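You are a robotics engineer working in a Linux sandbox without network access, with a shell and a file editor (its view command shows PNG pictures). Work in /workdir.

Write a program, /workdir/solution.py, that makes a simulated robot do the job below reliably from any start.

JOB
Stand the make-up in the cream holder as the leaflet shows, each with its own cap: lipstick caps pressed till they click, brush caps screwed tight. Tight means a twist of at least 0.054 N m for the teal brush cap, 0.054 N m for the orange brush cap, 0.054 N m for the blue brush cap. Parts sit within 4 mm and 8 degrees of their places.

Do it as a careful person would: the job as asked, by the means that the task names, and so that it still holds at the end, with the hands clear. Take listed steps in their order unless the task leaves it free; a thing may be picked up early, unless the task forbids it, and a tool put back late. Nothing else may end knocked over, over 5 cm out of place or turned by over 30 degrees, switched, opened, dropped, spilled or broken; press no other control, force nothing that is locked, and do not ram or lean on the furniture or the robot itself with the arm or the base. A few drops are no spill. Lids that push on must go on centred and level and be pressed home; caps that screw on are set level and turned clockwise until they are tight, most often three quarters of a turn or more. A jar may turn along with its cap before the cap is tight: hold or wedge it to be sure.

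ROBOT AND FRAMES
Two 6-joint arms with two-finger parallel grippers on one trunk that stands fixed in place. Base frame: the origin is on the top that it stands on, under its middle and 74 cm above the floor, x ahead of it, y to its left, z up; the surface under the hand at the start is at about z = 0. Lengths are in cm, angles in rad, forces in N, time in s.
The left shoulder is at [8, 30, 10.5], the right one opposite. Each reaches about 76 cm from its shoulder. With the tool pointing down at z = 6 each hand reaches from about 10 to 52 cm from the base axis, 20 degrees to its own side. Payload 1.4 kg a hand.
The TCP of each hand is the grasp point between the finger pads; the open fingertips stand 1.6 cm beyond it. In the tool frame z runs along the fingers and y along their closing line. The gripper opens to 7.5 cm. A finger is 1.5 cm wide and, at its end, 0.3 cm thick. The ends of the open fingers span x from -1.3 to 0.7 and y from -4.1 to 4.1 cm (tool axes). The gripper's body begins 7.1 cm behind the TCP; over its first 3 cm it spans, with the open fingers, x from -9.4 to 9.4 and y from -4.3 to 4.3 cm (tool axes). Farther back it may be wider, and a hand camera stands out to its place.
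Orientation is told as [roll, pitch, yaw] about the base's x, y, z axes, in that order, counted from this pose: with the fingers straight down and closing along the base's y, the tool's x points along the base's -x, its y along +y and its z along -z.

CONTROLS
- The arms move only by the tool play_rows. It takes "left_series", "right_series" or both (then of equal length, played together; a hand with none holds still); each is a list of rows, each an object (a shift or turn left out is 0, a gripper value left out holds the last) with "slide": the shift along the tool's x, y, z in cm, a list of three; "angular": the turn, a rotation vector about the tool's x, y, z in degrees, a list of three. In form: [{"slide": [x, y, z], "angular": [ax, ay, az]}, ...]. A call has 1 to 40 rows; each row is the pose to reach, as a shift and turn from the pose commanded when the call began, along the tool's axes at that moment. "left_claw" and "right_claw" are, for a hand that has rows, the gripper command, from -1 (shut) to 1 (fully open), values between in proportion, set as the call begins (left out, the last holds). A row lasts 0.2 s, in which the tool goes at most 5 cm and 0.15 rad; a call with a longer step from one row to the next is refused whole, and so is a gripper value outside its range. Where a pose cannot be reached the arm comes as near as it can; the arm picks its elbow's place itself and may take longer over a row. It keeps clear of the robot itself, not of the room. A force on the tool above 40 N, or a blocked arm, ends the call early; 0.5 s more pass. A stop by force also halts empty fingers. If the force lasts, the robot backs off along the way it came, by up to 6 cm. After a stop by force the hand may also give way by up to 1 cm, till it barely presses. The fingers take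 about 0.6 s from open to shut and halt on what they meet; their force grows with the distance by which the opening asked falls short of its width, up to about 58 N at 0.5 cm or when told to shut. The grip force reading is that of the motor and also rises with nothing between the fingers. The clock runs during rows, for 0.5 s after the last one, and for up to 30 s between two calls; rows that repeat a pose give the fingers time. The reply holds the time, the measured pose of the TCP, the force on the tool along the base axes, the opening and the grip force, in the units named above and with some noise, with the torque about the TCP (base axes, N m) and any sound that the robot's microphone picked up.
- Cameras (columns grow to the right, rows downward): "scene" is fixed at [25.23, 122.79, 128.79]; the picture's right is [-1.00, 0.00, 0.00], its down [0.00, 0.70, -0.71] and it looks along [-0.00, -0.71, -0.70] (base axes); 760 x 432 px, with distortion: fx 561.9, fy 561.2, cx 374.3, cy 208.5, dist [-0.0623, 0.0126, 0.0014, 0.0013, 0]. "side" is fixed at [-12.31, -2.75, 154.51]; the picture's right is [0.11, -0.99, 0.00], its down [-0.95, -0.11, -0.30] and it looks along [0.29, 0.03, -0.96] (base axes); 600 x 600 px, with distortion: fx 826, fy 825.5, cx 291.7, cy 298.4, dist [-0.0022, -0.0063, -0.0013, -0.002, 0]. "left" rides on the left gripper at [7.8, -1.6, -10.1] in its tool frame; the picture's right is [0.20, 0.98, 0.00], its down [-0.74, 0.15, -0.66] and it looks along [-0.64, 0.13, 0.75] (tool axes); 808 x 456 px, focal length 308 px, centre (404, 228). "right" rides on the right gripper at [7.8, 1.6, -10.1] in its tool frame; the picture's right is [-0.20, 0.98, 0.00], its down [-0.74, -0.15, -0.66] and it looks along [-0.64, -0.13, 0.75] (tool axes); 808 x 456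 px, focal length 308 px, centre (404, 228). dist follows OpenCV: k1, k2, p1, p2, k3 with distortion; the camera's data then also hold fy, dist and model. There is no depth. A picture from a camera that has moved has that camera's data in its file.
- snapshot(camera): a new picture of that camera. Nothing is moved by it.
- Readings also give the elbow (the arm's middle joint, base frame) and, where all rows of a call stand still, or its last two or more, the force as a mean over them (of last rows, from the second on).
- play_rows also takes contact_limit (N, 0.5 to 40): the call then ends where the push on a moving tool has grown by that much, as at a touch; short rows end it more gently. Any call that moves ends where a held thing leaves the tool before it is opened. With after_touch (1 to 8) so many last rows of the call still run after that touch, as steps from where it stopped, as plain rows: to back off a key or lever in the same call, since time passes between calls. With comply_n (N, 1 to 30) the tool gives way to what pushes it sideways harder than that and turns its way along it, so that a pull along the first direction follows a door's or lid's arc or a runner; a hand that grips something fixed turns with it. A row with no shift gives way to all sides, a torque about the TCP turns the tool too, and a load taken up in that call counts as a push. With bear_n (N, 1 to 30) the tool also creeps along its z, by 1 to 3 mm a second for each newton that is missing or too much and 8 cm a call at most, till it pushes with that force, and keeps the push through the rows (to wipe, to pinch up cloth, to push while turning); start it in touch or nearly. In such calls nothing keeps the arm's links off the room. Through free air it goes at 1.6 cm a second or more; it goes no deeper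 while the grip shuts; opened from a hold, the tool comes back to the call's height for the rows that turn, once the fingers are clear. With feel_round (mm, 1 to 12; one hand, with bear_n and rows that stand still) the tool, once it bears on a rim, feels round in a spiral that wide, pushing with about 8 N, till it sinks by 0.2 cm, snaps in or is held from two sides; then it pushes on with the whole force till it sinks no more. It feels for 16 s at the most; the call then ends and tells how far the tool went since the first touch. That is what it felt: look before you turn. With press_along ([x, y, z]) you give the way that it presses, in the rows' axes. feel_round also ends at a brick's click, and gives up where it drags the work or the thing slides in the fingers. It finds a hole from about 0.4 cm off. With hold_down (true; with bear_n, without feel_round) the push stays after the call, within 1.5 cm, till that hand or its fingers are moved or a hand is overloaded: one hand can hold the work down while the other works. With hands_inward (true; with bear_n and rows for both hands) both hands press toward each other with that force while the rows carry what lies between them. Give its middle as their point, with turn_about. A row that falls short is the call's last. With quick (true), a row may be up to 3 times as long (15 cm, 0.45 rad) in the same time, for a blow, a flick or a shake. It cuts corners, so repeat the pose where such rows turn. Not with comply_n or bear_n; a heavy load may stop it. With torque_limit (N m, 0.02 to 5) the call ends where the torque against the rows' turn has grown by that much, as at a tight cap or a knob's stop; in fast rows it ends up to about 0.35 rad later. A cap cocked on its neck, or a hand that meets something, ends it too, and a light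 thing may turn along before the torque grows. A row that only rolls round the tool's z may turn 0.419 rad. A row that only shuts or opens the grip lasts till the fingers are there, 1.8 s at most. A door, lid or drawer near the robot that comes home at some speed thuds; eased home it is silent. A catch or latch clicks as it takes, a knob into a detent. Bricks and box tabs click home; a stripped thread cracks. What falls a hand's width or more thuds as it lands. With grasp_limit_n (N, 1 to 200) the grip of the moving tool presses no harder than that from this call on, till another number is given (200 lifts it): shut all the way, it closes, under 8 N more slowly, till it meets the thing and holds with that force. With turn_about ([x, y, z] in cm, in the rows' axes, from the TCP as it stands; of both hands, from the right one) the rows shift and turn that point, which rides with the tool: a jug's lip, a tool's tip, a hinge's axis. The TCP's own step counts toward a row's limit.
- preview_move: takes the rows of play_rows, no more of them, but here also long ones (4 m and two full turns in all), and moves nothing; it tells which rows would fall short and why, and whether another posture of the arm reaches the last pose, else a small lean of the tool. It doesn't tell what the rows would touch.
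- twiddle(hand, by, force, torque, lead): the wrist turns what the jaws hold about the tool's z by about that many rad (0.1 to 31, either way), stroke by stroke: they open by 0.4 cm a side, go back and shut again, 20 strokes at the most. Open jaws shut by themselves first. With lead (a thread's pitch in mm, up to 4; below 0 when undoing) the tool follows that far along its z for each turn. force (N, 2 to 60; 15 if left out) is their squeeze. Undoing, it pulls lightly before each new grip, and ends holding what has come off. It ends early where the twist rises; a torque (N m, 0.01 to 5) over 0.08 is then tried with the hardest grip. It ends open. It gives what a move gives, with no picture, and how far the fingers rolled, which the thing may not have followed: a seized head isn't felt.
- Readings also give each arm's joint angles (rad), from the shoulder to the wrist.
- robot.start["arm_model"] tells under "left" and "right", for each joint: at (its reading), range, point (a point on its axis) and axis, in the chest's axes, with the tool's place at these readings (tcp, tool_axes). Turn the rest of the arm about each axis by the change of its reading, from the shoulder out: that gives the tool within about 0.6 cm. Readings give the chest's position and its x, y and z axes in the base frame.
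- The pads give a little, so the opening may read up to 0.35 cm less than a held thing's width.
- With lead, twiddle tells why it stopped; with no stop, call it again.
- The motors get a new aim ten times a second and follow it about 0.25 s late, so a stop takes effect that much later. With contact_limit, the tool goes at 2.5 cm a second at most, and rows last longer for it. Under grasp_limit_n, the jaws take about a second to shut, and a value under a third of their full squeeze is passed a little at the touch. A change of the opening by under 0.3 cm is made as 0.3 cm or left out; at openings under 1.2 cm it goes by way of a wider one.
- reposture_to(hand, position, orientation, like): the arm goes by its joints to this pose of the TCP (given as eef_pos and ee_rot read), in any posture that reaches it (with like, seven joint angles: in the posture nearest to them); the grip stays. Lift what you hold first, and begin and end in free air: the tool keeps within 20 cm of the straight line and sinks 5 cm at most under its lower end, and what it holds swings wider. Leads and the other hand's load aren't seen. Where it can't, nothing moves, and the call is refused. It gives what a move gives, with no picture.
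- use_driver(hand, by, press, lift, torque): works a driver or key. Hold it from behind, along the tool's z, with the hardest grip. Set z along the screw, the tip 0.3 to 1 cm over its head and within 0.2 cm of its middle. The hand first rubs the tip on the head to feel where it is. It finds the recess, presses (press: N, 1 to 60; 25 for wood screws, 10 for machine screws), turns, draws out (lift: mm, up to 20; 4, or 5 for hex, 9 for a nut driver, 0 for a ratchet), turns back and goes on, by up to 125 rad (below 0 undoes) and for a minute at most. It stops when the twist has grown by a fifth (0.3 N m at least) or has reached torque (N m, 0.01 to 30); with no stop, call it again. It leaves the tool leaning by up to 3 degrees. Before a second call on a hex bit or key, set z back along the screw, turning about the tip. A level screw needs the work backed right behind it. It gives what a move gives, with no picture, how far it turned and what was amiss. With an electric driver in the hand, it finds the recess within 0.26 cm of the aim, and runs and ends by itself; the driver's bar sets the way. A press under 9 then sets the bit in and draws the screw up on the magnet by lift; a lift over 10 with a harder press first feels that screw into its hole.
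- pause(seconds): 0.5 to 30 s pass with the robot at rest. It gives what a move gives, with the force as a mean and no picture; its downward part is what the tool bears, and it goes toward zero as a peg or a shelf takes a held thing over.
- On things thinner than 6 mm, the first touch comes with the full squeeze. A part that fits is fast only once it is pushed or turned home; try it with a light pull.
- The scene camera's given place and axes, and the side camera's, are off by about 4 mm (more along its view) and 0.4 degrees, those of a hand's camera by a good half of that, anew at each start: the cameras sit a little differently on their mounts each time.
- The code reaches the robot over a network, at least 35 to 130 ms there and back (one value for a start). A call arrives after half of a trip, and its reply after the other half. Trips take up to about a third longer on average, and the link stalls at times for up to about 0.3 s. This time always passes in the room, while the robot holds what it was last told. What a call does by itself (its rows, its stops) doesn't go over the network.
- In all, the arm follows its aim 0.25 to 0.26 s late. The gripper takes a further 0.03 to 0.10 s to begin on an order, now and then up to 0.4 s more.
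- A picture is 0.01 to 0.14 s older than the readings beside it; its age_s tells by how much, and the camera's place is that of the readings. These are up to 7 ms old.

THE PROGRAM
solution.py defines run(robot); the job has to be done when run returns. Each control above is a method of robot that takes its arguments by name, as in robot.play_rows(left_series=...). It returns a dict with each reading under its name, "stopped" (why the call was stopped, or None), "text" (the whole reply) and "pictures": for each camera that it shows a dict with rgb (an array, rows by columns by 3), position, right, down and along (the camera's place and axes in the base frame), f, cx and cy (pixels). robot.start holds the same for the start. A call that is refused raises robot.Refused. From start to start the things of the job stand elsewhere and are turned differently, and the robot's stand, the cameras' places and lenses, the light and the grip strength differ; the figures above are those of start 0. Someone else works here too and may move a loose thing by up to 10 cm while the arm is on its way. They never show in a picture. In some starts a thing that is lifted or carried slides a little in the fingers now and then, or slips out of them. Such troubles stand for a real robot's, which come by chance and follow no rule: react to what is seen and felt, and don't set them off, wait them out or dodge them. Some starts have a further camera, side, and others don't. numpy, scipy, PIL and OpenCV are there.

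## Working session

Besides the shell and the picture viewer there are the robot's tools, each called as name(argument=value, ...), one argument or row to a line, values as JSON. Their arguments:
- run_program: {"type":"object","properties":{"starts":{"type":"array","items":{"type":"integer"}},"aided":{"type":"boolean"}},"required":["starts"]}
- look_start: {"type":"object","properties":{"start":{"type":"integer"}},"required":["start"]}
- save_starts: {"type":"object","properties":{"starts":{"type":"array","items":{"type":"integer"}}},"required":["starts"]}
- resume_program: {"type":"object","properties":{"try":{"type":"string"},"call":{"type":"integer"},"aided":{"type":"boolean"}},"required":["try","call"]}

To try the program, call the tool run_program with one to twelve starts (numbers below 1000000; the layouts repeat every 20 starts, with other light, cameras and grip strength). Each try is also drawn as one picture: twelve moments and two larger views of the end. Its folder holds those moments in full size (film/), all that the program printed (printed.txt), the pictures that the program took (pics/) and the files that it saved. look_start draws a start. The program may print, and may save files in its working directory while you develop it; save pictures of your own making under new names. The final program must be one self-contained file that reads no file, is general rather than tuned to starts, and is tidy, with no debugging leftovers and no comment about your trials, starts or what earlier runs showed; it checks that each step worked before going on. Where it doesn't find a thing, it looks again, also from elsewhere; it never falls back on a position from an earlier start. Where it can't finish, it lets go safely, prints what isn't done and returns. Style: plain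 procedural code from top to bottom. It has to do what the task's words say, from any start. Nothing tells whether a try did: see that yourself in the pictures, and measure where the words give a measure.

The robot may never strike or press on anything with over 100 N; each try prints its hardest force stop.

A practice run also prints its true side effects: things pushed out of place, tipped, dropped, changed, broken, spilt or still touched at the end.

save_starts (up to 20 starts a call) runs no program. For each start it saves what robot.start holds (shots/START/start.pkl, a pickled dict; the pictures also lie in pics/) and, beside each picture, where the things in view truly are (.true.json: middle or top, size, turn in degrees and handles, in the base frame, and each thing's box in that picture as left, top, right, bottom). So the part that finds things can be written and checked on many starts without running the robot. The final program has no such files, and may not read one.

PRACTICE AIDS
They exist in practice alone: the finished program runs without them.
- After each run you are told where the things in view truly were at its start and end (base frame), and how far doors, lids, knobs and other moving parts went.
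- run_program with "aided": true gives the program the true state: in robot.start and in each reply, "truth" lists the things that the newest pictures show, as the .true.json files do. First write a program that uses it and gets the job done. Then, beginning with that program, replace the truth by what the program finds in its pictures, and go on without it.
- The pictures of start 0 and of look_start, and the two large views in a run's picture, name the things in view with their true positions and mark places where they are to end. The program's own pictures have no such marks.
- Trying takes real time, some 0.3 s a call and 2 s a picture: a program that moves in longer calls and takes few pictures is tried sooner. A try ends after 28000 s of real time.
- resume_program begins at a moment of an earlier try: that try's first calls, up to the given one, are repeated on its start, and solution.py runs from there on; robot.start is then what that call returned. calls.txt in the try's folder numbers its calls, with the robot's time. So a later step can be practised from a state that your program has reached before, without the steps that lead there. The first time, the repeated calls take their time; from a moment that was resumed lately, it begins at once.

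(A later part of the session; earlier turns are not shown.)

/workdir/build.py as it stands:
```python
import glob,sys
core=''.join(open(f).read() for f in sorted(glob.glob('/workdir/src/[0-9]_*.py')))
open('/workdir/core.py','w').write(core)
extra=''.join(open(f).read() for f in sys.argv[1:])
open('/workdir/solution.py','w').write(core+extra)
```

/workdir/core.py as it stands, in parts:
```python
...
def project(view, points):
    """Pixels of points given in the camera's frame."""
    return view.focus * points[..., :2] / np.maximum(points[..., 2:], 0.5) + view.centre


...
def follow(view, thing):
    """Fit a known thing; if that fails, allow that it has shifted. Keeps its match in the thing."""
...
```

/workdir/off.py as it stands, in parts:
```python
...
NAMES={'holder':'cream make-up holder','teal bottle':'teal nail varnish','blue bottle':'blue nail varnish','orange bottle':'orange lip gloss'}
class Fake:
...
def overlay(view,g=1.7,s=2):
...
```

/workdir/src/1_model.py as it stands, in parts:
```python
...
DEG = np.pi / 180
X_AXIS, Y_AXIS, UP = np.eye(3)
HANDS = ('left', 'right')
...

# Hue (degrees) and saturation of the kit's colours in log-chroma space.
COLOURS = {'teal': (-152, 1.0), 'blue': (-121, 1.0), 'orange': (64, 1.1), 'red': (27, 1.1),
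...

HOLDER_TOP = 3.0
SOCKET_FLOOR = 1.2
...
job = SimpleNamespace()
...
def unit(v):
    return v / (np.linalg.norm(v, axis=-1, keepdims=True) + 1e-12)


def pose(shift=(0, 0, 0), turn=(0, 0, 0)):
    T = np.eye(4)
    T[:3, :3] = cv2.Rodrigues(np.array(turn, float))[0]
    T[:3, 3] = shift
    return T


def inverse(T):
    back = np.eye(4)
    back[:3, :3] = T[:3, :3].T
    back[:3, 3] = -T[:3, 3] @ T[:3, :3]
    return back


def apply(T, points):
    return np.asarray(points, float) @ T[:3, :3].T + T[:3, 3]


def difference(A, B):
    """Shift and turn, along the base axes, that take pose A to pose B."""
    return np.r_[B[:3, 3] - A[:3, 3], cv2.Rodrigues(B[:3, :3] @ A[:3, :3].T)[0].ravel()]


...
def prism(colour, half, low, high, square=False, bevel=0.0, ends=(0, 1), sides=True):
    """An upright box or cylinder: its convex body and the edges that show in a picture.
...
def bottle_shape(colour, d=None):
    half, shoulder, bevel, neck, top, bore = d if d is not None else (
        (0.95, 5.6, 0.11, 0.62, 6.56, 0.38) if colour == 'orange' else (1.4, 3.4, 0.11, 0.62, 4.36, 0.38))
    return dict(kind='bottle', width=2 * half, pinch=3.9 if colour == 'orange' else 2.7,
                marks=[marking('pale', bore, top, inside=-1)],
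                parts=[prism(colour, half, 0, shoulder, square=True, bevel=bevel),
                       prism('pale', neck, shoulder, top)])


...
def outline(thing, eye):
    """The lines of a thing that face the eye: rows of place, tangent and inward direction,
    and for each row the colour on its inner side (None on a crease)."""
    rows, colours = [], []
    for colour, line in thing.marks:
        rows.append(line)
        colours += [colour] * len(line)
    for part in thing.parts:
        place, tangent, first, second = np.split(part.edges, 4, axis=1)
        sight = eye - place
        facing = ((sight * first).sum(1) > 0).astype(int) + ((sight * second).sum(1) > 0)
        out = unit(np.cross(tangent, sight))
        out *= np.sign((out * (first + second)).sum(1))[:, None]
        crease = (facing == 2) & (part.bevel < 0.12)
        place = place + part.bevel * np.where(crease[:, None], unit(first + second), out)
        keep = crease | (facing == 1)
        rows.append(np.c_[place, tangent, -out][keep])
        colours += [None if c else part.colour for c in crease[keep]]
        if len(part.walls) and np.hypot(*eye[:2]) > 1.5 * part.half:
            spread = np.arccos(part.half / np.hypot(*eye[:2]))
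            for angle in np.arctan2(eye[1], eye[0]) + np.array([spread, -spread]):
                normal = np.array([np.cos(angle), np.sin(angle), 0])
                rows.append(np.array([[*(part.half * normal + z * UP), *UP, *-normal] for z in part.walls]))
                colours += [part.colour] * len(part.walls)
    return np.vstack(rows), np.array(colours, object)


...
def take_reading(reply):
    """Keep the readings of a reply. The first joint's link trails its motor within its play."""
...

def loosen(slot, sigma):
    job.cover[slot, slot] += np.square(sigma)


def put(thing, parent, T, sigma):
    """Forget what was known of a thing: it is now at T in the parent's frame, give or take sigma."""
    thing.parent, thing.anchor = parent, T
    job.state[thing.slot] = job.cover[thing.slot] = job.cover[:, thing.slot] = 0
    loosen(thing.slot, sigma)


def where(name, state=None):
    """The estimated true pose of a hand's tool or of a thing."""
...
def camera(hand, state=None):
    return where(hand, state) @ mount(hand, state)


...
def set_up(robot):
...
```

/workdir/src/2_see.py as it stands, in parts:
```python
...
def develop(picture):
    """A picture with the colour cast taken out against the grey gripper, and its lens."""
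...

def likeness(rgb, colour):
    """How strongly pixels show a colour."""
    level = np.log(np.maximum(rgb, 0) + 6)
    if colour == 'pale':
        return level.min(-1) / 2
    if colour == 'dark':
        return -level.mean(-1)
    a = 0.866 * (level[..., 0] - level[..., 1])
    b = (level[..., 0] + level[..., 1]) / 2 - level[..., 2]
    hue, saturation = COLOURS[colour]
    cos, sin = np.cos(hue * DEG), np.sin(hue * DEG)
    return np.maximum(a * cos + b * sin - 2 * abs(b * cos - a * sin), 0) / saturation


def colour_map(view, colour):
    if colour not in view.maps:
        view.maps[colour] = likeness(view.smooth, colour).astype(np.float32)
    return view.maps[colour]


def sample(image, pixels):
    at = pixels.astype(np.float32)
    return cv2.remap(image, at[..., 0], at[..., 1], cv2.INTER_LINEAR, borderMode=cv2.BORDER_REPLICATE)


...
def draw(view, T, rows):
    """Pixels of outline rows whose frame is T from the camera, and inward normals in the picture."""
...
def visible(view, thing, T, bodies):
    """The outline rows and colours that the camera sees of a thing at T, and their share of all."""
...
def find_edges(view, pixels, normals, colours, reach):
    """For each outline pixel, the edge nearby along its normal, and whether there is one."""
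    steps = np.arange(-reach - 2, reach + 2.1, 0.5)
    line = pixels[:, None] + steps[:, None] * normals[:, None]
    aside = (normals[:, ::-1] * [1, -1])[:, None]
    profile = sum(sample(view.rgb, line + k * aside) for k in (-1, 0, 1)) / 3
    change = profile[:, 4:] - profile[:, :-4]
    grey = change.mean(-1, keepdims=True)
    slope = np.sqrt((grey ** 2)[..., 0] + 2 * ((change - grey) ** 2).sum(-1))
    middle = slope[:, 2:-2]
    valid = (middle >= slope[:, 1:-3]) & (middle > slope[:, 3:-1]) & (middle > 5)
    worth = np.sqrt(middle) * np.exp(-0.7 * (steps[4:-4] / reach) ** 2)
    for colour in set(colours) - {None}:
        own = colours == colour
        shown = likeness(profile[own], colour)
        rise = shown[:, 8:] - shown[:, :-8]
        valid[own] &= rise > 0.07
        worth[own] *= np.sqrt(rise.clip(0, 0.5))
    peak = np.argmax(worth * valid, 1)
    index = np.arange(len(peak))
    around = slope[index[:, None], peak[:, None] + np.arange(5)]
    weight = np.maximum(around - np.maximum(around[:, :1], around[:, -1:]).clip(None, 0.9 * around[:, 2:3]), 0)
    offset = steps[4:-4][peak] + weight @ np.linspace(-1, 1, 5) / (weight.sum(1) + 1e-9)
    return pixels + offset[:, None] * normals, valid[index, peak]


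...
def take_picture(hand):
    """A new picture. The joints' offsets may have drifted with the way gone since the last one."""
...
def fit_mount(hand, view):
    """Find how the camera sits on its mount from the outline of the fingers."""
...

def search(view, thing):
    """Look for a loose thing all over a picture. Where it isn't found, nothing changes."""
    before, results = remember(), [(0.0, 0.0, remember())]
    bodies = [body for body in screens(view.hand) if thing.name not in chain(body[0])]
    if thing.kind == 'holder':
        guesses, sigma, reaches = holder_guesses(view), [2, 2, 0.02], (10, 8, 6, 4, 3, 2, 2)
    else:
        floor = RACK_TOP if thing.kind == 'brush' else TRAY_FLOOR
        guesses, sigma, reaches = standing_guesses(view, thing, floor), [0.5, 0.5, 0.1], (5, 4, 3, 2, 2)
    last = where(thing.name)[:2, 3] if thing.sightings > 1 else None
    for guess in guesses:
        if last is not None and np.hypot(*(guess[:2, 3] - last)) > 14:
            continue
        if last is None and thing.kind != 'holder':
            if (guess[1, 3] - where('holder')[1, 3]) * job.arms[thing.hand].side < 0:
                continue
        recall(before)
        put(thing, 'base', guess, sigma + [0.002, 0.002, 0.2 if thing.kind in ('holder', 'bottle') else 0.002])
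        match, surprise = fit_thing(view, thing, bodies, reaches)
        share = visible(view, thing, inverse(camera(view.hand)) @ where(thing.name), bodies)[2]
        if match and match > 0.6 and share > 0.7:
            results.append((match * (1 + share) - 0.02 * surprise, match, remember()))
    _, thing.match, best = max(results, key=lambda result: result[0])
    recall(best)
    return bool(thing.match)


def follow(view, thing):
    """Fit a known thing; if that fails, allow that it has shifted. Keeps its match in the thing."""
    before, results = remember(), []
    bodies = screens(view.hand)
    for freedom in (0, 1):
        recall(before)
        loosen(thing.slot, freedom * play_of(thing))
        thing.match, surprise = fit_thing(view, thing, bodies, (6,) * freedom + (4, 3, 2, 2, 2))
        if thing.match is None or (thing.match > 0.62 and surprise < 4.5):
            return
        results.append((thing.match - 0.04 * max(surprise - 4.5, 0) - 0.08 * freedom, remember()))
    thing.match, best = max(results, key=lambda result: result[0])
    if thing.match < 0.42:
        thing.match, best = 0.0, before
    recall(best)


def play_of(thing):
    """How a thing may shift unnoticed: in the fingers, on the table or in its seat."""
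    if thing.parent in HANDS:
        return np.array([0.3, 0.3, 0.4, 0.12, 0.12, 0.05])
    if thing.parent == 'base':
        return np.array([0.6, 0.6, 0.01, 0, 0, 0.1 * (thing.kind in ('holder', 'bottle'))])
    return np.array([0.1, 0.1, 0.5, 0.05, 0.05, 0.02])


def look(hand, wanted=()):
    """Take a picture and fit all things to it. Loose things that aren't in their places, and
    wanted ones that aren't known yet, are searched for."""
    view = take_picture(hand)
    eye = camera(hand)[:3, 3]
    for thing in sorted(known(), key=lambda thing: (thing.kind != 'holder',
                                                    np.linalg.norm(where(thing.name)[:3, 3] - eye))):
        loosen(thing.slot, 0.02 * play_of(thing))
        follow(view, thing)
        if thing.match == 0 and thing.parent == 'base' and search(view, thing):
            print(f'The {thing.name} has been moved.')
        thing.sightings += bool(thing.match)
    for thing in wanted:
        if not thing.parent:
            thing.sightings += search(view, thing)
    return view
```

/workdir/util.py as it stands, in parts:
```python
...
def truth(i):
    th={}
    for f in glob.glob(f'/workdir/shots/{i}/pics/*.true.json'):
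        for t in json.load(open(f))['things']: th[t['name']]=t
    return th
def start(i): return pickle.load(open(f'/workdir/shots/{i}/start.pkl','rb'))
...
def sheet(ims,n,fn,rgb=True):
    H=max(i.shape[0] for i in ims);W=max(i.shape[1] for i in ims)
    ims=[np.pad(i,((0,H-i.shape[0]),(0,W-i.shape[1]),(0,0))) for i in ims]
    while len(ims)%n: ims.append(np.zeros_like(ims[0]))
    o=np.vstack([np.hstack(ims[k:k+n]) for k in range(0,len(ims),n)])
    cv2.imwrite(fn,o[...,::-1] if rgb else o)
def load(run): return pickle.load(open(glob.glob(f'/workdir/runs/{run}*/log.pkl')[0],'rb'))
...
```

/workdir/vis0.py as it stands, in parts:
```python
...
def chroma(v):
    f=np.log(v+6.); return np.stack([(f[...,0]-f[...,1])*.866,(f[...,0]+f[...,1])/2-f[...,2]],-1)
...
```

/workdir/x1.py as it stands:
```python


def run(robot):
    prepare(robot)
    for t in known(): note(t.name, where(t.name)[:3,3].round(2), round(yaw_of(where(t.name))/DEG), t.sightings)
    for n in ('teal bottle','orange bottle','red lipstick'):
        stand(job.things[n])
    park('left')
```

```bash
cd /workdir && cat runs/008_start4/notes.txt
```

```text
[2]    look r [-0.16  0.31 -0.12] [ 1.5  1.4 -0.5] hohol:1.00
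[4]    look r [-0.08  0.07  0.08] [ 0.2 -0.1 -0.5] hohol:1.00
[6]    look r [ 0.19 -0.03  0.22] [ 0.2 -0.3 -0.7] hohol:0.99 tebru:0.86 blbru:0.93 orbru:0.86
[8]    look r [ 0.11  0.04 -0.05] [ 0.3 -0.  -0. ] hohol:1.00 tebru:0.85 blbru:0.96 orbru:0.95 relid:0.85 pilid:0.90 pulid:0.86
[10]    look r [-0.04 -0.05 -0.1 ] [-0.1  0.1 -0. ] hohol:0.95 blbru:0.95 orbru:1.00 relid:0.82 pilid:1.00 pulid:0.86
[13]    look l [ 0.16  0.11 -0.12] [0.2 0.  1.1] hohol:0.96 relid:0.80 pilid:1.00 pulid:0.76
[15]    look l [0.04 0.13 0.01] [-0.2 -0.  -0.1] hohol:1.00 tebru:0.98 blbru:0.95 orbru:1.00 relid:0.73 pilid:0.93 pulid:0.85
[17]    look l [ 0.04 -0.07  0.16] [-0.1 -0.3  0.1] hohol:0.98 tebot:0.99 blbot:0.92 orbot:0.68
[19]    look l [-0.06  0.07  0.04] [-0.2 -0.1  0.2] hohol:0.96 tebot:0.90 blbot:0.95 orbot:0.78 relip:0.67 pilip:0.68 pulip:0.61
[21]    look l [-0.01  0.01 -0.03] [ 0.2  0.1 -0.1] hohol:0.96 tebot:0.91 tebru:1.00 blbot:0.90 blbru:0.92 orbot:0.63 orbru:1.00 relip:0.67 relid:0.83 pilip:0.65 pilid:1.00 pulip:0.67 pulid:0.98
[22] holder [32.37 -2.26  0.  ] -73 5
[22] teal bottle [38.26 19.41  0.34] 82 3
[22] teal brush cap [ 37.43 -29.11   4.94] 0 4
[22] blue bottle [38.12 24.83  0.32] 16 3
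[22] blue brush cap [ 37.34 -23.7    4.94] 0 5
[22] orange bottle [38.39 14.03  0.39] 1 3
[22] orange brush cap [ 37.27 -18.29   4.94] 0 5
[22] red lipstick [29.42 13.74  0.43] 0 2
[22] red lipstick cap [ 28.35 -23.86   0.39] 0 5
[22] pink lipstick [29.42 13.74  0.48] 0 2
[22] pink lipstick cap [ 28.4  -29.21   0.47] 0 5
[22] purple lipstick [29.3  19.15  0.44] 0 2
[22] purple lipstick cap [ 28.26 -18.45   0.39] 0 5
[22] grasp teal bottle [ 0.5 -7.8  4. ]
[24]    look l [ 0.04 -0.03 -0.02] [-0.1  0.  -0. ] tebot:0.94 blbot:0.80 orbot:0.75
[26]    look l [0.02 0.03 0.01] [-0. -0.  0.] tebot:0.90 blbot:0.76 orbot:0.68
[26] steer [ 0.   -0.1   0.01] 0.3
[27] down None
[28]    look l [ 0.    0.04 -0.04] [0.  0.1 0. ] tebot:0.85 blbot:0.71 orbot:0.64
[28] steer [-0.03 -0.12  0.07] 0.1
[30]    look l [-0.02 -0.04 -0.01] [-0.   0.  -0.1] tebot:0.79 blbot:0.71 orbot:0.68
[30] steer [0.09 0.02 0.23] 0.6
[31] grip 2.74 19.2
[32]    look l [-0.01 -0.01  0.01] [-0.  0. -0.] tebot:0.78 blbot:0.68 orbot:0.58
[34]    look l [ 0.05 -0.01  0.02] [-0.1 -0.1  0. ] tebot:0.79 blbot:0.72 orbot:0.64
[34] in hand [-0.02 -0.03 -0.07] [-0.9  1.3 -0.3]
[36]    look l [-0.14  0.14 -0.34] [ 0.6  0.2 -0.1] hohol:0.97 tebot:0.72 orbot:0.64 pulid:0.83
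[38]    look l [0.05 0.03 0.01] [-0.  -0.1  0. ] hohol:0.97 tebot:0.72 orbot:0.45 pulid:0.90
[38] steer [-0.12 -0.02 -0.29] 0.5
[40]    look l [-0.07 -0.06  0.01] [-0.   0.  -0.1] hohol:0.97 tebot:0.73 orbot:0.62 pulid:1.00
[40] steer [0.14 0.16 0.22] 0.4
[42]    look l [-0.02 -0.01  0.01] [ 0.  0. -0.] hohol:0.98 tebot:0.72 orbot:0.74 pulid:1.00
[42] steer [ 0.09  0.05 -0.01] 0.3
[44]    look l [0.1 0.1 0. ] [-0.  -0.   0.2] hohol:0.98 tebot:0.72 orbot:0.45 pulid:1.00
[44] steer [-0.04  0.03 -0.09] 0.3
[45] insert None
[46]    look l [ 0.03 -0.02 -0.02] [-0.  -0.1 -0. ] hohol:0.91 tebot:0.71 orbot:0.74
[46] release at [0.1  0.01 0.08] 0.4
[48]    look l [ 0.01 -0.   -0.  ] [ 0. -0. -0.] hohol:0.93 tebot:0.77 orbot:0.64
[50]    look l [-0.02  0.01  0.03] [0. 0. 0.] hohol:0.98 tebot:0.81 orbot:0.85
[50] seated [ 0.03  0.04 -0.01] [0.  0.4 0.3]
[50] grasp orange bottle [0.2 3.8 4. ]
[52]    look l [-0.03 -0.21  0.18] [-0.2 -0.3 -0. ] blbot:0.88 orbot:0.71
[54]    look l [ 0.02 -0.01  0.08] [-0.1 -0.1 -0. ] blbot:0.86 orbot:0.71
[54] steer [ 0.13  0.03 -0.11] 0.6
[55] down None
[56]    look l [ 0.05  0.06 -0.08] [0.1 0.1 0.2] blbot:0.84 orbot:0.67 pulip:0.64
[56] steer [-0.13  0.01 -0.25] 0.4
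[58]    look l [0.01 0.02 0.06] [-0.  -0.   0.1] tebot:0.77 blbot:0.81 orbot:0.66 pulip:0.63
[58] steer [ 0.01 -0.08  0.16] 0.3
[59] grip 1.86 19.5
[60]    look l [-0.  0.  0.] [-0.  0.  0.] blbot:0.82 orbot:0.64 pulip:0.63
[62]    look l [ 0.01 -0.01 -0.03] [-0.  0.  0.] blbot:0.89 orbot:0.70 pulip:0.67
[62] in hand [-0.04 -0.03 -0.07] [-0.4  0.3  0.7]
[64]    look l [-0.12  0.02 -0.35] [ 0.6  0.3 -0.2] hohol:0.89 tebot:0.97 orbot:0.68 relid:0.64 pilid:0.94 pulid:0.88
[66]    look l [ 0.09  0.08 -0.01] [ 0.1 -0.1  0.1] hohol:0.90 tebot:0.91 orbot:0.65 relid:0.66 pulid:0.88
[66] steer [ 0.05 -0.02  0.43] 1.0
[68]    look l [0.06 0.06 0.05] [-0.1 -0.1  0.2] hohol:0.91 tebot:0.92 orbot:0.66 relid:0.72 pilid:1.00 pulid:0.89
[68] steer [-0.1  -0.04 -0.19] 0.4
[70]    look l [-0.01 -0.02 -0.02] [-0.  0. -0.] hohol:0.91 tebot:0.93 orbot:0.67 relid:0.70 pilid:1.00 pulid:0.90
[70] steer [-0.1  -0.04 -0.09] 0.4
[72]    look l [-0.06 -0.05 -0.01] [-0.   0.1 -0.1] hohol:0.92 tebot:0.96 orbot:0.64 relid:0.75 pilid:0.97 pulid:0.90
[72] steer [ 0.02  0.07 -0.08] 0.2
[73] insert None
[74]    look l [-0.01 -0.05 -0.  ] [-0.1 -0.  -0.1] hohol:1.00 tebot:0.88 orbot:0.65 relid:0.65 pulid:0.90
[74] release at [ 0.01 -0.05 -0.1 ] 0.2
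[76]    look l [ 0.   -0.01  0.01] [-0. -0. -0.] hohol:0.99 tebot:0.89 orbot:0.67 pulid:0.88
[78]    look l [0.01 0.04 0.01] [0.  0.  0.1] hohol:0.93 tebot:0.95 orbot:0.73 relid:0.74 pulid:0.86
[78] seated [ 0.01  0.05 -0.04] [ 0.7 -0.   2.1]
[78] grasp red lipstick [  0.7 -50.    4. ]
[80]    look l [-0.02 -0.12  0.26] [-0.3 -0.4  0. ] hohol:0.89 blbot:0.92 relip:0.59 relid:0.90 pilip:0.72 pilid:0.93 pulip:0.45 pulid:0.98
[82]    look l [-0.    0.04  0.01] [-0.1 -0.1 -0. ] hohol:0.93 blbot:0.94 relip:0.65 relid:0.83 pilip:0.72 pilid:1.00 pulip:0.51 pulid:0.98
[82] steer [ 0.03  0.02 -0.1 ] 0.4
[83] down None
[84]    look l [ 0.06  0.02 -0.03] [-0.1 -0.  -0. ] hohol:0.94 blbot:0.88 relip:0.59 relid:0.89 pilip:0.71 pilid:1.00 pulip:0.64 pulid:0.93
[84] steer [-0.1   0.03  0.03] 0.3
[86]    look l [ 0.05  0.02 -0.04] [ 0.  -0.1  0.1] blbot:0.89 relip:0.62 relid:0.91 pilip:0.68 pilid:0.93 pulip:0.64 pulid:1.00
[86] steer [-0.06 -0.11  0.18] 0.4
[88]    look l [ 0.   -0.04  0.01] [-0.  -0.1 -0.1] blbot:0.87 relip:0.58 relid:0.91 pilip:0.68 pilid:0.95 pulip:0.64 pulid:0.91
[88] steer [ 0.05 -0.02  0.08] 0.3
[89] grip 1.5 19.3
[90]    look l [ 0.01  0.01 -0.  ] [-0. -0.  0.] hohol:0.93 blbot:0.87 relip:0.52 relid:0.89 pilip:0.79 pilid:0.98 pulip:0.67 pulid:0.98
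[92]    look l [-0.03  0.01 -0.04] [ 0.1  0.1 -0. ] hohol:0.94 blbot:0.93 relip:0.67 relid:0.82 pilip:0.00 pilid:0.88 pulip:0.59 pulid:0.90
[92] in hand [ 0.19  0.07 -0.38] [0.1 2.1 0. ]
[94]    look l [-0.18 -0.01 -0.2 ] [ 0.5  0.3 -0.1] hohol:0.85 tebot:0.82 relip:0.91 relid:0.76 pilip:0.00 pilid:1.00 pulid:0.93
[96]    look l [ 0.    0.02 -0.  ] [ 0.1 -0.  -0.1] hohol:0.82 tebot:0.80 relip:0.89 relid:0.79 pilip:0.00 pilid:1.00 pulid:0.86
[96] steer [ 0.1  -0.03  0.06] 0.8
[98]    look l [0.01 0.01 0.01] [-0.1  0.   0.1] hohol:0.83 tebot:0.79 relip:0.86 relid:0.80 pilip:0.00 pilid:0.98 pulid:0.84
[98] steer [-0.07  0.    0.04] 0.4
[99] insert None
[100]    look l [0.07 0.02 0.04] [-0.  -0.1  0.1] hohol:0.80 tebot:0.76 relip:0.82 relid:0.78 pilip:0.00 pilid:0.98 pulid:0.91
[100] release at [0.21 0.18 0.45] 0.6
[102]    look l [-0.01  0.01 -0.01] [ 0.  0. -0.] hohol:0.81 tebot:0.80 relip:0.83 relid:0.83 pilip:0.00 pilid:0.96 pulid:0.86
[104]    look l [ 0.01  0.01 -0.04] [0.  0.1 0.1] hohol:0.84 tebot:0.81 orbot:0.62 relip:0.83 relid:0.76 pilip:0.00 pilid:0.98 pulid:0.86
[104] seated [-0.04 -0.01  0.22] [-0.3  0.6  0. ]
```

```bash
cd /workdir && time python rp.py 008 44 72 88 90 92 98 100 102 104
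```

```text
real	0m17.276s
user	0m16.730s
sys	0m0.744s
```

View /workdir/v/a.png

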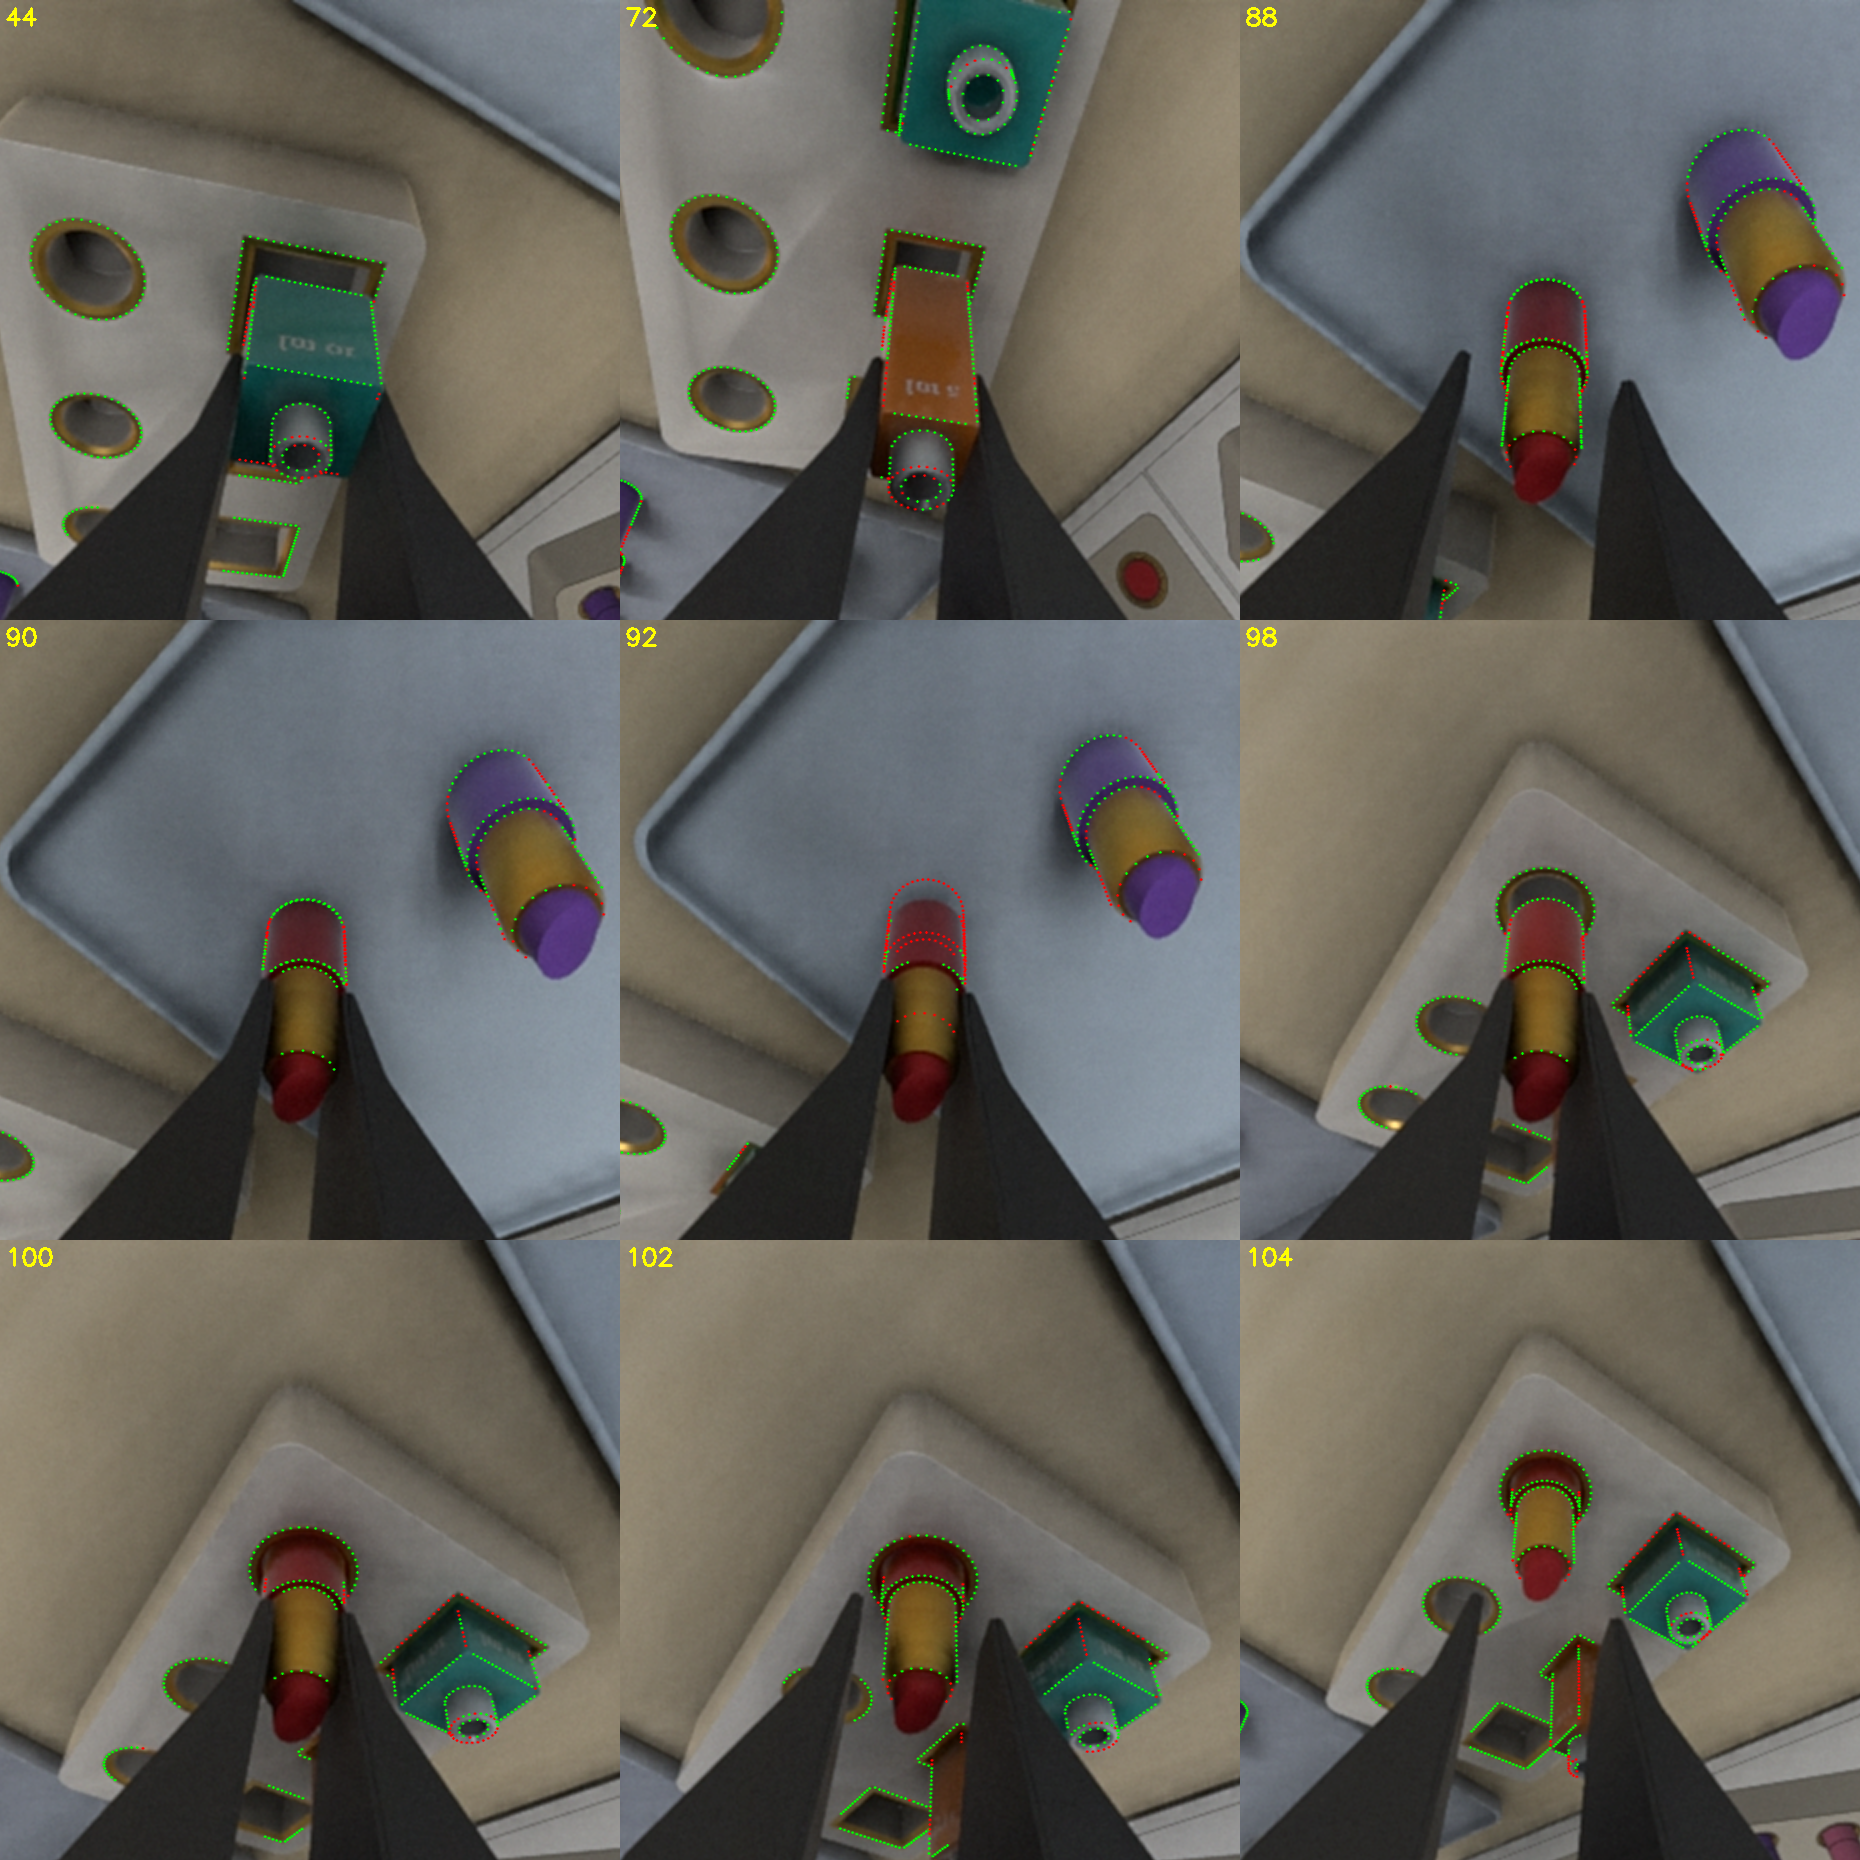

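```bash
cd /workdir && python - <<'E'
s=open('src/1_model.py').read()
a=s.index("# Hue (degrees)");b=s.index("HOLDER_TOP =")
s=s[:a]+'''# The kit's colours in log-chroma space: range of hue in degrees, and usual saturation.
COLOURS = {'teal': (-178, -137, 1.0), 'blue': (-137, -102, 1.0), 'purple': (-102, -45, 0.7),
           'pink': (-40, 13, 0.5), 'red': (13, 44, 1.0), 'orange': (44, 72, 1.0), 'gold': (68, 95, 0.8)}

'''+s[b:]
s=s.replace("prism('pale', neck, shoulder, top)","prism('pale', neck, shoulder, top, bevel=0.12)")
s=s.replace("0.62, 6.56, 0.38","0.62, 6.6, 0.38").replace("0.62, 4.36, 0.38","0.62, 4.4, 0.38")
s=s.replace('''def loosen(slot, sigma):
    job.cover[slot, slot] += np.square(sigma)
''','''def loosen(slot, sigma, pivot=0.0):
    """Add doubt to six numbers. For a thing, the turns are about a point at some height on its axis."""
    spread = np.eye(6) * sigma
    spread[:3] -= pivot * np.cross(spread[3:].T, UP).T
    job.cover[np.ix_(slot, slot)] += spread @ spread.T
''')
s=s.replace('''    loosen(thing.slot, sigma)


def where''','''    loosen(thing.slot, sigma, pivot_of(thing))


def pivot_of(thing):
    return thing.pinch if thing.parent in HANDS else 0.0


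def where''')
s=s.replace("""        crease = (facing == 2) & (part.bevel < 0.12)
""","""        grazing = np.minimum((unit(sight) * first).sum(1), (unit(sight) * second).sum(1)) < 0.15
        crease = (facing == 2) & ~grazing & (part.bevel < 0.12)
""")
s=s.replace("""    return np.vstack(rows), np.array(colours, object)
""","""    rows = np.vstack(rows)
    length = np.linalg.norm(np.cross(rows[:, 3:6], unit(eye - rows[:, :3])), axis=1)
    keep = np.diff(np.cumsum(length) // 1, prepend=-1) > 0
    return rows[keep], np.array(colours, object)[keep]
""")
open('src/1_model.py','w').write(s)
s=open('src/2_see.py').read()
a=s.index("    a = 0.866");b=s.index("def colour_map")
s=s[:a]+'''    low, high, saturation = COLOURS[colour]
    tint = chroma(rgb, colour)
    inside = (high - low) / 2 - abs(np.angle(tint)) / DEG
    return abs(tint) / saturation * np.clip(0.5 + inside / 8, 0, 1)


'''+s[b:]
s=s.replace('''def likeness(''','''def chroma(rgb, colour):
    """The pixels' tints as complex numbers, turned so that a colour's hue lies on the real axis."""
    red, green, blue = np.moveaxis(np.log(np.maximum(rgb, 0) + 6), -1, 0)
    tint = 0.866 * (red - green) + 1j * ((red + green) / 2 - blue)
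    return tint * np.exp(-0.5j * DEG * sum(COLOURS[colour][:2]))


def likeness(''')
s=s.replace("""        rise = shown[:, 8:] - shown[:, :-8]
""","""        rise = shown[:, 8:] - shown[:, :-8]
        if colour in COLOURS:
            shown = chroma(profile[own], colour).real / COLOURS[colour][2]
            rise = np.maximum(rise, 0.7 * (shown[:, 8:] - shown[:, :-8]))
""")
s=s.replace("loosen(thing.slot, freedom * play_of(thing))","loosen(thing.slot, freedom * play_of(thing), pivot_of(thing))").replace("loosen(thing.slot, 0.02 * play_of(thing))","loosen(thing.slot, 0.02 * play_of(thing), pivot_of(thing))")
s=s.replace("np.array([0.3, 0.3, 0.4, 0.12, 0.12, 0.05])","np.array([0.1, 0.05, 0.5, 0.04, 0.1, 0.02])")
open('src/2_see.py','w').write(s)
E
python build.py x1.py dbg.py; cat > t13.py <<'E'
from off import *
import time,collections
M=collections.defaultdict(list)
for st in (4,5,6,9):
    L=load(f'005_start{st}');th=truth(st);i=-1
    R=Fake(L[0][2])
    for n,k,o in L:
        if 'left_eef_pos' in o: last=o
        if n=='snapshot':
            i+=1
            if i%16 not in (4,5,6,8,10,13): continue
            set_up(R);h=k['camera'];fit_mount(h,develop(R.start['pictures'][h]));take_reading(last);R.next=o
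            v=take_picture(h);t0=time.time();H=job.things['holder'];ok=search(v,H);out=''
            if ok:
                T=where('holder');k=th[NAMES['holder']];G=pose([*k['centre'][:2],0],np.radians(k['yaw'])*UP);out=f"{H.match:.2f} {difference(G,T)[[0,1,5]].round(2)}"
                for t in job.things.values():
                    if t is not H and search(v,t):
                        e=np.hypot(*((G@inverse(where('holder'))@where(t.name))[:2,3]-th[NAMES.get(t.name,t.name)]['centre'][:2]))
                        out+=f' {t.name[:2]}{t.kind[:3]}:{t.match:.2f}/{e:.1f}'+('!!!' if e>1.5 else '');M[t.name].append(t.match)
                print(st,i,out,flush=True)
print({k:(len(v),np.mean(v).round(2)) for k,v in M.items()})
E
python t13.py
```

```text
4 4 0.94 [-0.12  0.03 -0.03] blbot:0.94/0.2 orbot:0.93/0.2 orbru:1.00/0.4 relip:0.77/0.1 pilip:0.74/0.1 pulip:0.70/0.0
4 5 0.95 [-0.2  -0.06 -0.03] tebot:0.86/0.1 orbot:0.91/0.2 relip:0.82/0.1 pilip:0.75/0.1 pulip:0.77/0.0
4 10 1.00 [ 0.37 -0.18 -0.02] relid:0.73/0.4 pilid:1.00/0.3 pulid:0.89/0.1
4 13 1.00 [ 0.41 -0.09 -0.02] relid:0.73/0.4 pilid:0.96/0.3 pulid:0.86/0.1
4 20 1.00 [-0.25  0.3   0.02] tebru:0.93/0.3 blbot:0.67/0.2 blbru:0.91/0.3 orbot:0.83/0.2 relid:0.91/0.3 pilid:0.97/0.3 pulid:0.91/0.2
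4 21 1.00 [-0.4   0.22  0.02] blbru:0.86/0.3 orbru:0.90/0.2 relid:0.89/0.3 pilid:0.95/0.3 pulid:0.92/0.2
4 22 1.00 [-0.4   0.32  0.02] tebru:0.86/0.2 orbru:0.98/0.1 relid:0.70/0.3 pilid:1.00/0.3 pulid:0.69/0.2
4 26 1.00 [0.16 0.54 0.01] relip:0.68/0.3 pilip:0.74/4.8!!! pulip:0.72/0.5
4 29 1.00 [0.2  0.52 0.01] relip:0.68/0.3 pilip:0.78/5.1!!! pulip:0.74/0.3
5 4 0.98 [-0.11 -0.38 -0.01] tebot:0.97/0.1 blbot:1.00/0.1 orbot:0.93/0.2 orbru:1.00/0.3 relip:0.86/0.0 pilip:0.86/10.8!!! pulip:0.68/0.1
5 10 1.00 [ 0.06 -0.68  0.  ] blbru:1.00/0.3 orbru:1.00/0.2 pilid:0.62/21.0!!!
5 13 1.00 [ 0.15 -0.66  0.  ] tebru:1.00/0.4 blbru:1.00/0.2 orbru:1.00/0.2 pilid:0.68/21.7!!!
5 20 1.00 [ 0.87 -0.12 -0.  ] tebot:0.64/0.1 tebru:0.95/0.1 blbru:0.91/0.1 orbot:0.85/0.1 relid:0.89/0.0 pulid:0.95/0.1
5 21 1.00 [ 0.88 -0.13 -0.01] blbru:0.95/0.1 orbru:0.97/0.1 relid:0.89/0.1 pilid:1.00/0.1 pulid:0.87/0.1
5 26 1.00 [ 0.96 -0.07 -0.01] tebot:0.83/0.2 orbot:0.78/0.2 relip:0.66/0.4 pilip:0.70/4.9!!! pulip:0.70/0.5
5 29 1.00 [ 0.88 -0.07 -0.01] tebot:0.81/0.2 orbot:0.81/0.2 relip:0.70/0.3 pilip:0.70/5.0!!!
6 4 0.90 [ 0.06 -0.28 -0.03] tebot:0.82/0.3 blbot:0.95/0.3 orbot:0.95/0.2 relip:0.88/0.2 pulip:0.75/0.2
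6 8 0.97 [ 0.27 -0.06 -0.03] tebot:0.83/0.3 blbot:0.93/0.3 orbot:0.92/0.2
6 10 1.00 [ 0.52 -0.23 -0.02] relid:0.64/0.9 pulid:0.90/0.2
6 13 1.00 [ 0.71 -0.07 -0.02] pilid:0.70/0.1 pulid:0.82/0.0
6 20 1.00 [ 0.67 -0.16 -0.03] tebru:0.88/0.1 blbru:0.96/0.1 orbot:0.88/0.2 relid:0.94/0.1 pulid:0.96/0.1
6 21 1.00 [ 0.9  -0.26 -0.03] blbru:0.86/0.1 orbru:0.95/0.1 relid:0.96/0.1 pilid:0.98/0.1 pulid:0.93/0.2
6 22 0.99 [ 0.83 -0.19 -0.02] tebru:0.83/0.2 orbru:1.00/0.3 relid:0.73/0.2 pilid:0.98/0.2 pulid:0.72/0.2
6 26 1.00 [ 0.27 -0.05 -0.02] tebot:0.61/0.1 blbot:0.80/0.3 relip:0.72/0.2 pilip:0.68/10.7!!!
6 29 1.00 [ 0.26 -0.05 -0.02] tebot:0.65/0.2 blbot:0.65/0.4 relip:0.65/0.2
9 4 0.97 [ 0.44  0.07 -0.  ] blbot:0.96/0.2 orbot:0.91/0.2 relip:0.88/0.1 pulip:0.76/0.1
9 5 0.97 [ 0.3   0.01 -0.01] tebot:0.88/0.1 orbot:0.89/0.1 relip:0.82/0.0 pulip:0.81/0.0
9 10 1.00 [ 0.63  0.09 -0.  ] blbru:1.00/0.2 orbru:1.00/0.2
9 13 1.00 [0.72 0.1  0.  ] blbru:1.00/0.2 orbru:1.00/0.2
9 20 1.00 [-0.12  0.06 -0.03] tebru:0.88/0.2 blbru:0.96/0.2 orbot:0.90/0.1 relid:0.94/0.1 pulid:0.98/0.1
9 26 0.97 [-0.56  0.14 -0.02] orbot:0.82/0.1
9 29 0.99 [-0.57  0.16 -0.02] orbot:0.81/0.1
{'blue bottle': (8, np.float64(0.86)), 'orange bottle': (15, np.float64(0.87)), 'orange brush cap': (11, np.float64(0.98)), 'red lipstick': (12, np.float64(0.76)), 'pink lipstick': (8, np.float64(0.74)), 'purple lipstick': (9, np.float64(0.74)), 'teal bottle': (10, np.float64(0.79)), 'red lipstick cap': (12, np.float64(0.83)), 'pink lipstick cap': (11, np.float64(0.9)), 'purple lipstick cap': (13, np.float64(0.88)), 'teal brush cap': (7, np.float64(0.9)), 'blue brush cap': (11, np.float64(0.95))}
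```

```bash
cd /workdir && python - <<'E'
s=open('src/2_see.py').read()
s=s.replace('''        share = visible(view, thing, inverse(camera(view.hand)) @ where(thing.name), bodies)[2]
        if match and match > 0.6 and share > 0.7:
''','''        T = inverse(camera(view.hand)) @ where(thing.name)
        rows, colours, share = visible(view, thing, T, bodies)
        if DBG: print(thing.name, guess[:2,3], match, surprise, share, filled(view, T, rows, colours))
        if match and match > 0.6 and share > 0.7 and filled(view, T, rows, colours):
''')
s=s.replace('''def search(''','''DBG=False
def filled(view, T, rows, colours):
    """Whether each colour of an outline shows just inside it."""
    pixels, normals = draw(view, T, rows)
    return all(np.percentile(sample(colour_map(view, colour), (pixels + 2 * normals)[None, colours == colour]), 70) > 0.2
               for colour in set(colours) & set(COLOURS))


def search(''')
open('src/2_see.py','w').write(s)
E
python build.py x1.py dbg.py; sed -e 's/if i%16 not in (4,5,6,8,10,13)/if i not in (4,5)/' -e "s/if t is not H and search(v,t):/core.DBG=t.name in('pink lipstick',)\n                    if t is not H and search(v,t):/" t13.py > t14.py; python t14.py
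```

```text
pink lipstick [29.5 25.8] 0.7391304347826086 0.8776491621440463 1.0 True
4 4 0.94 [-0.12  0.03 -0.03] blbot:0.94/0.2 orbot:0.93/0.2 orbru:1.00/0.4 relip:0.77/0.1 pilip:0.74/0.1 pulip:0.70/0.0
pink lipstick [28.6 24.6] 0.75 0.5656354880521604 1.0 True
4 5 0.95 [-0.2  -0.06 -0.03] tebot:0.86/0.1 orbot:0.91/0.2 relip:0.82/0.1 pilip:0.75/0.1 pulip:0.77/0.0
pink lipstick [24.1 21.3] 0.7027027027027027 0.33566035790606497 0.6086956521739131 True
pink lipstick [24.1 11.1] 0.8613861386138614 1.1767003162483902 1.0 False
pink lipstick [24.1 16.5] 0.4943820224719101 1.1384041547820374 1.0 False
5 4 0.98 [-0.11 -0.38 -0.01] tebot:0.97/0.1 blbot:1.00/0.1 orbot:0.93/0.2 orbru:1.00/0.3 relip:0.86/0.0 pulip:0.82/0.1
pink lipstick [27.4 25.8] 0.47126436781609193 0.9605495920958432 1.0 True
6 4 0.90 [ 0.06 -0.28 -0.03] tebot:0.82/0.3 blbot:0.95/0.3 orbot:0.95/0.2 relip:0.88/0.2 pulip:0.75/0.2
pink lipstick [28.  26.7] 0.4157303370786517 0.9149150220681772 1.0 True
9 4 0.97 [ 0.44  0.07 -0.  ] blbot:0.96/0.2 orbot:0.91/0.2 relip:0.88/0.1 pulip:0.76/0.1
pink lipstick [26.8 25.2] 0.5833333333333334 0.8739051594716055 1.0 True
9 5 0.97 [ 0.3   0.01 -0.01] tebot:0.88/0.1 orbot:0.89/0.1 relip:0.82/0.0 pulip:0.81/0.0
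{'blue bottle': (4, np.float64(0.96)), 'orange bottle': (6, np.float64(0.92)), 'orange brush cap': (2, np.float64(1.0)), 'red lipstick': (6, np.float64(0.84)), 'pink lipstick': (2, np.float64(0.74)), 'purple lipstick': (6, np.float64(0.77)), 'teal bottle': (4, np.float64(0.88))}
```

```bash
cd /workdir && cat > t10.py <<'E'
from off import *
ims=[]
for st,want in ((4,(4,5)),(5,(4,5)),(6,(4,5)),(9,(4,5))):
    L=load(f'005_start{st}');th=truth(st);i=-1
    R=Fake(L[0][2])
    for n,k,o in L:
        if 'left_eef_pos' in o: last=o
        if n=='snapshot':
            i+=1
            if i not in want: continue
            set_up(R);h=k['camera'];fit_mount(h,develop(R.start['pictures'][h]));take_reading(last);R.next=o
            v=take_picture(h);H=job.things['holder'];ok=search(v,H);D=where('holder')
            k=th[NAMES['holder']];G=pose([*k['centre'][:2],0],np.radians(k['yaw'])*UP)
            n='pink lipstick';t=job.things[n]
            put(t,'base',D@inverse(G)@pose([*th[n]['centre'][:2],.4]),[.3,.3,.02,.001,.001,.001]);follow(v,t);p=project(v,apply(inverse(camera(h)),where(n)[:3,3]+2.5*UP));print(st,n,t.match)
            x,y=(p*5).astype(int);S=np.s_[max(y-200,0):y+200,max(x-200,0):x+200]
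            ims.append(overlay(v,s=5)[S]);ims.append(cv2.resize(np.clip(np.dstack([colour_map(v,'pink'),colour_map(v,'gold'),0*v.rgb[...,0]])*255,0,255).astype('uint8'),None,fx=5,fy=5)[S])
sheet(ims,4,'v/a.png')
E
python t10.py
```

```text
4 pink lipstick 0.5483870967741935
4 pink lipstick 0.7978723404255319
5 pink lipstick 0.7027027027027027Traceback (most recent call last):
  File "/workdir/t10.py", line 12, in <module>
    v=take_picture(h);H=job.things['holder'];ok=search(v,H);D=where('holder')
                                                              ~~~~~^^^^^^^^^^
  File "/workdir/core.py", line 340, in where
    return where(thing.parent, state) @ thing.anchor @ pose(change[:3], change[3:])
           ~~~~~^^^^^^^^^^^^^^^^^^^^^
  File "/workdir/core.py", line 338, in where
    thing = job.things[name]
            ~~~~~~~~~~^^^^^^
KeyError: None
```

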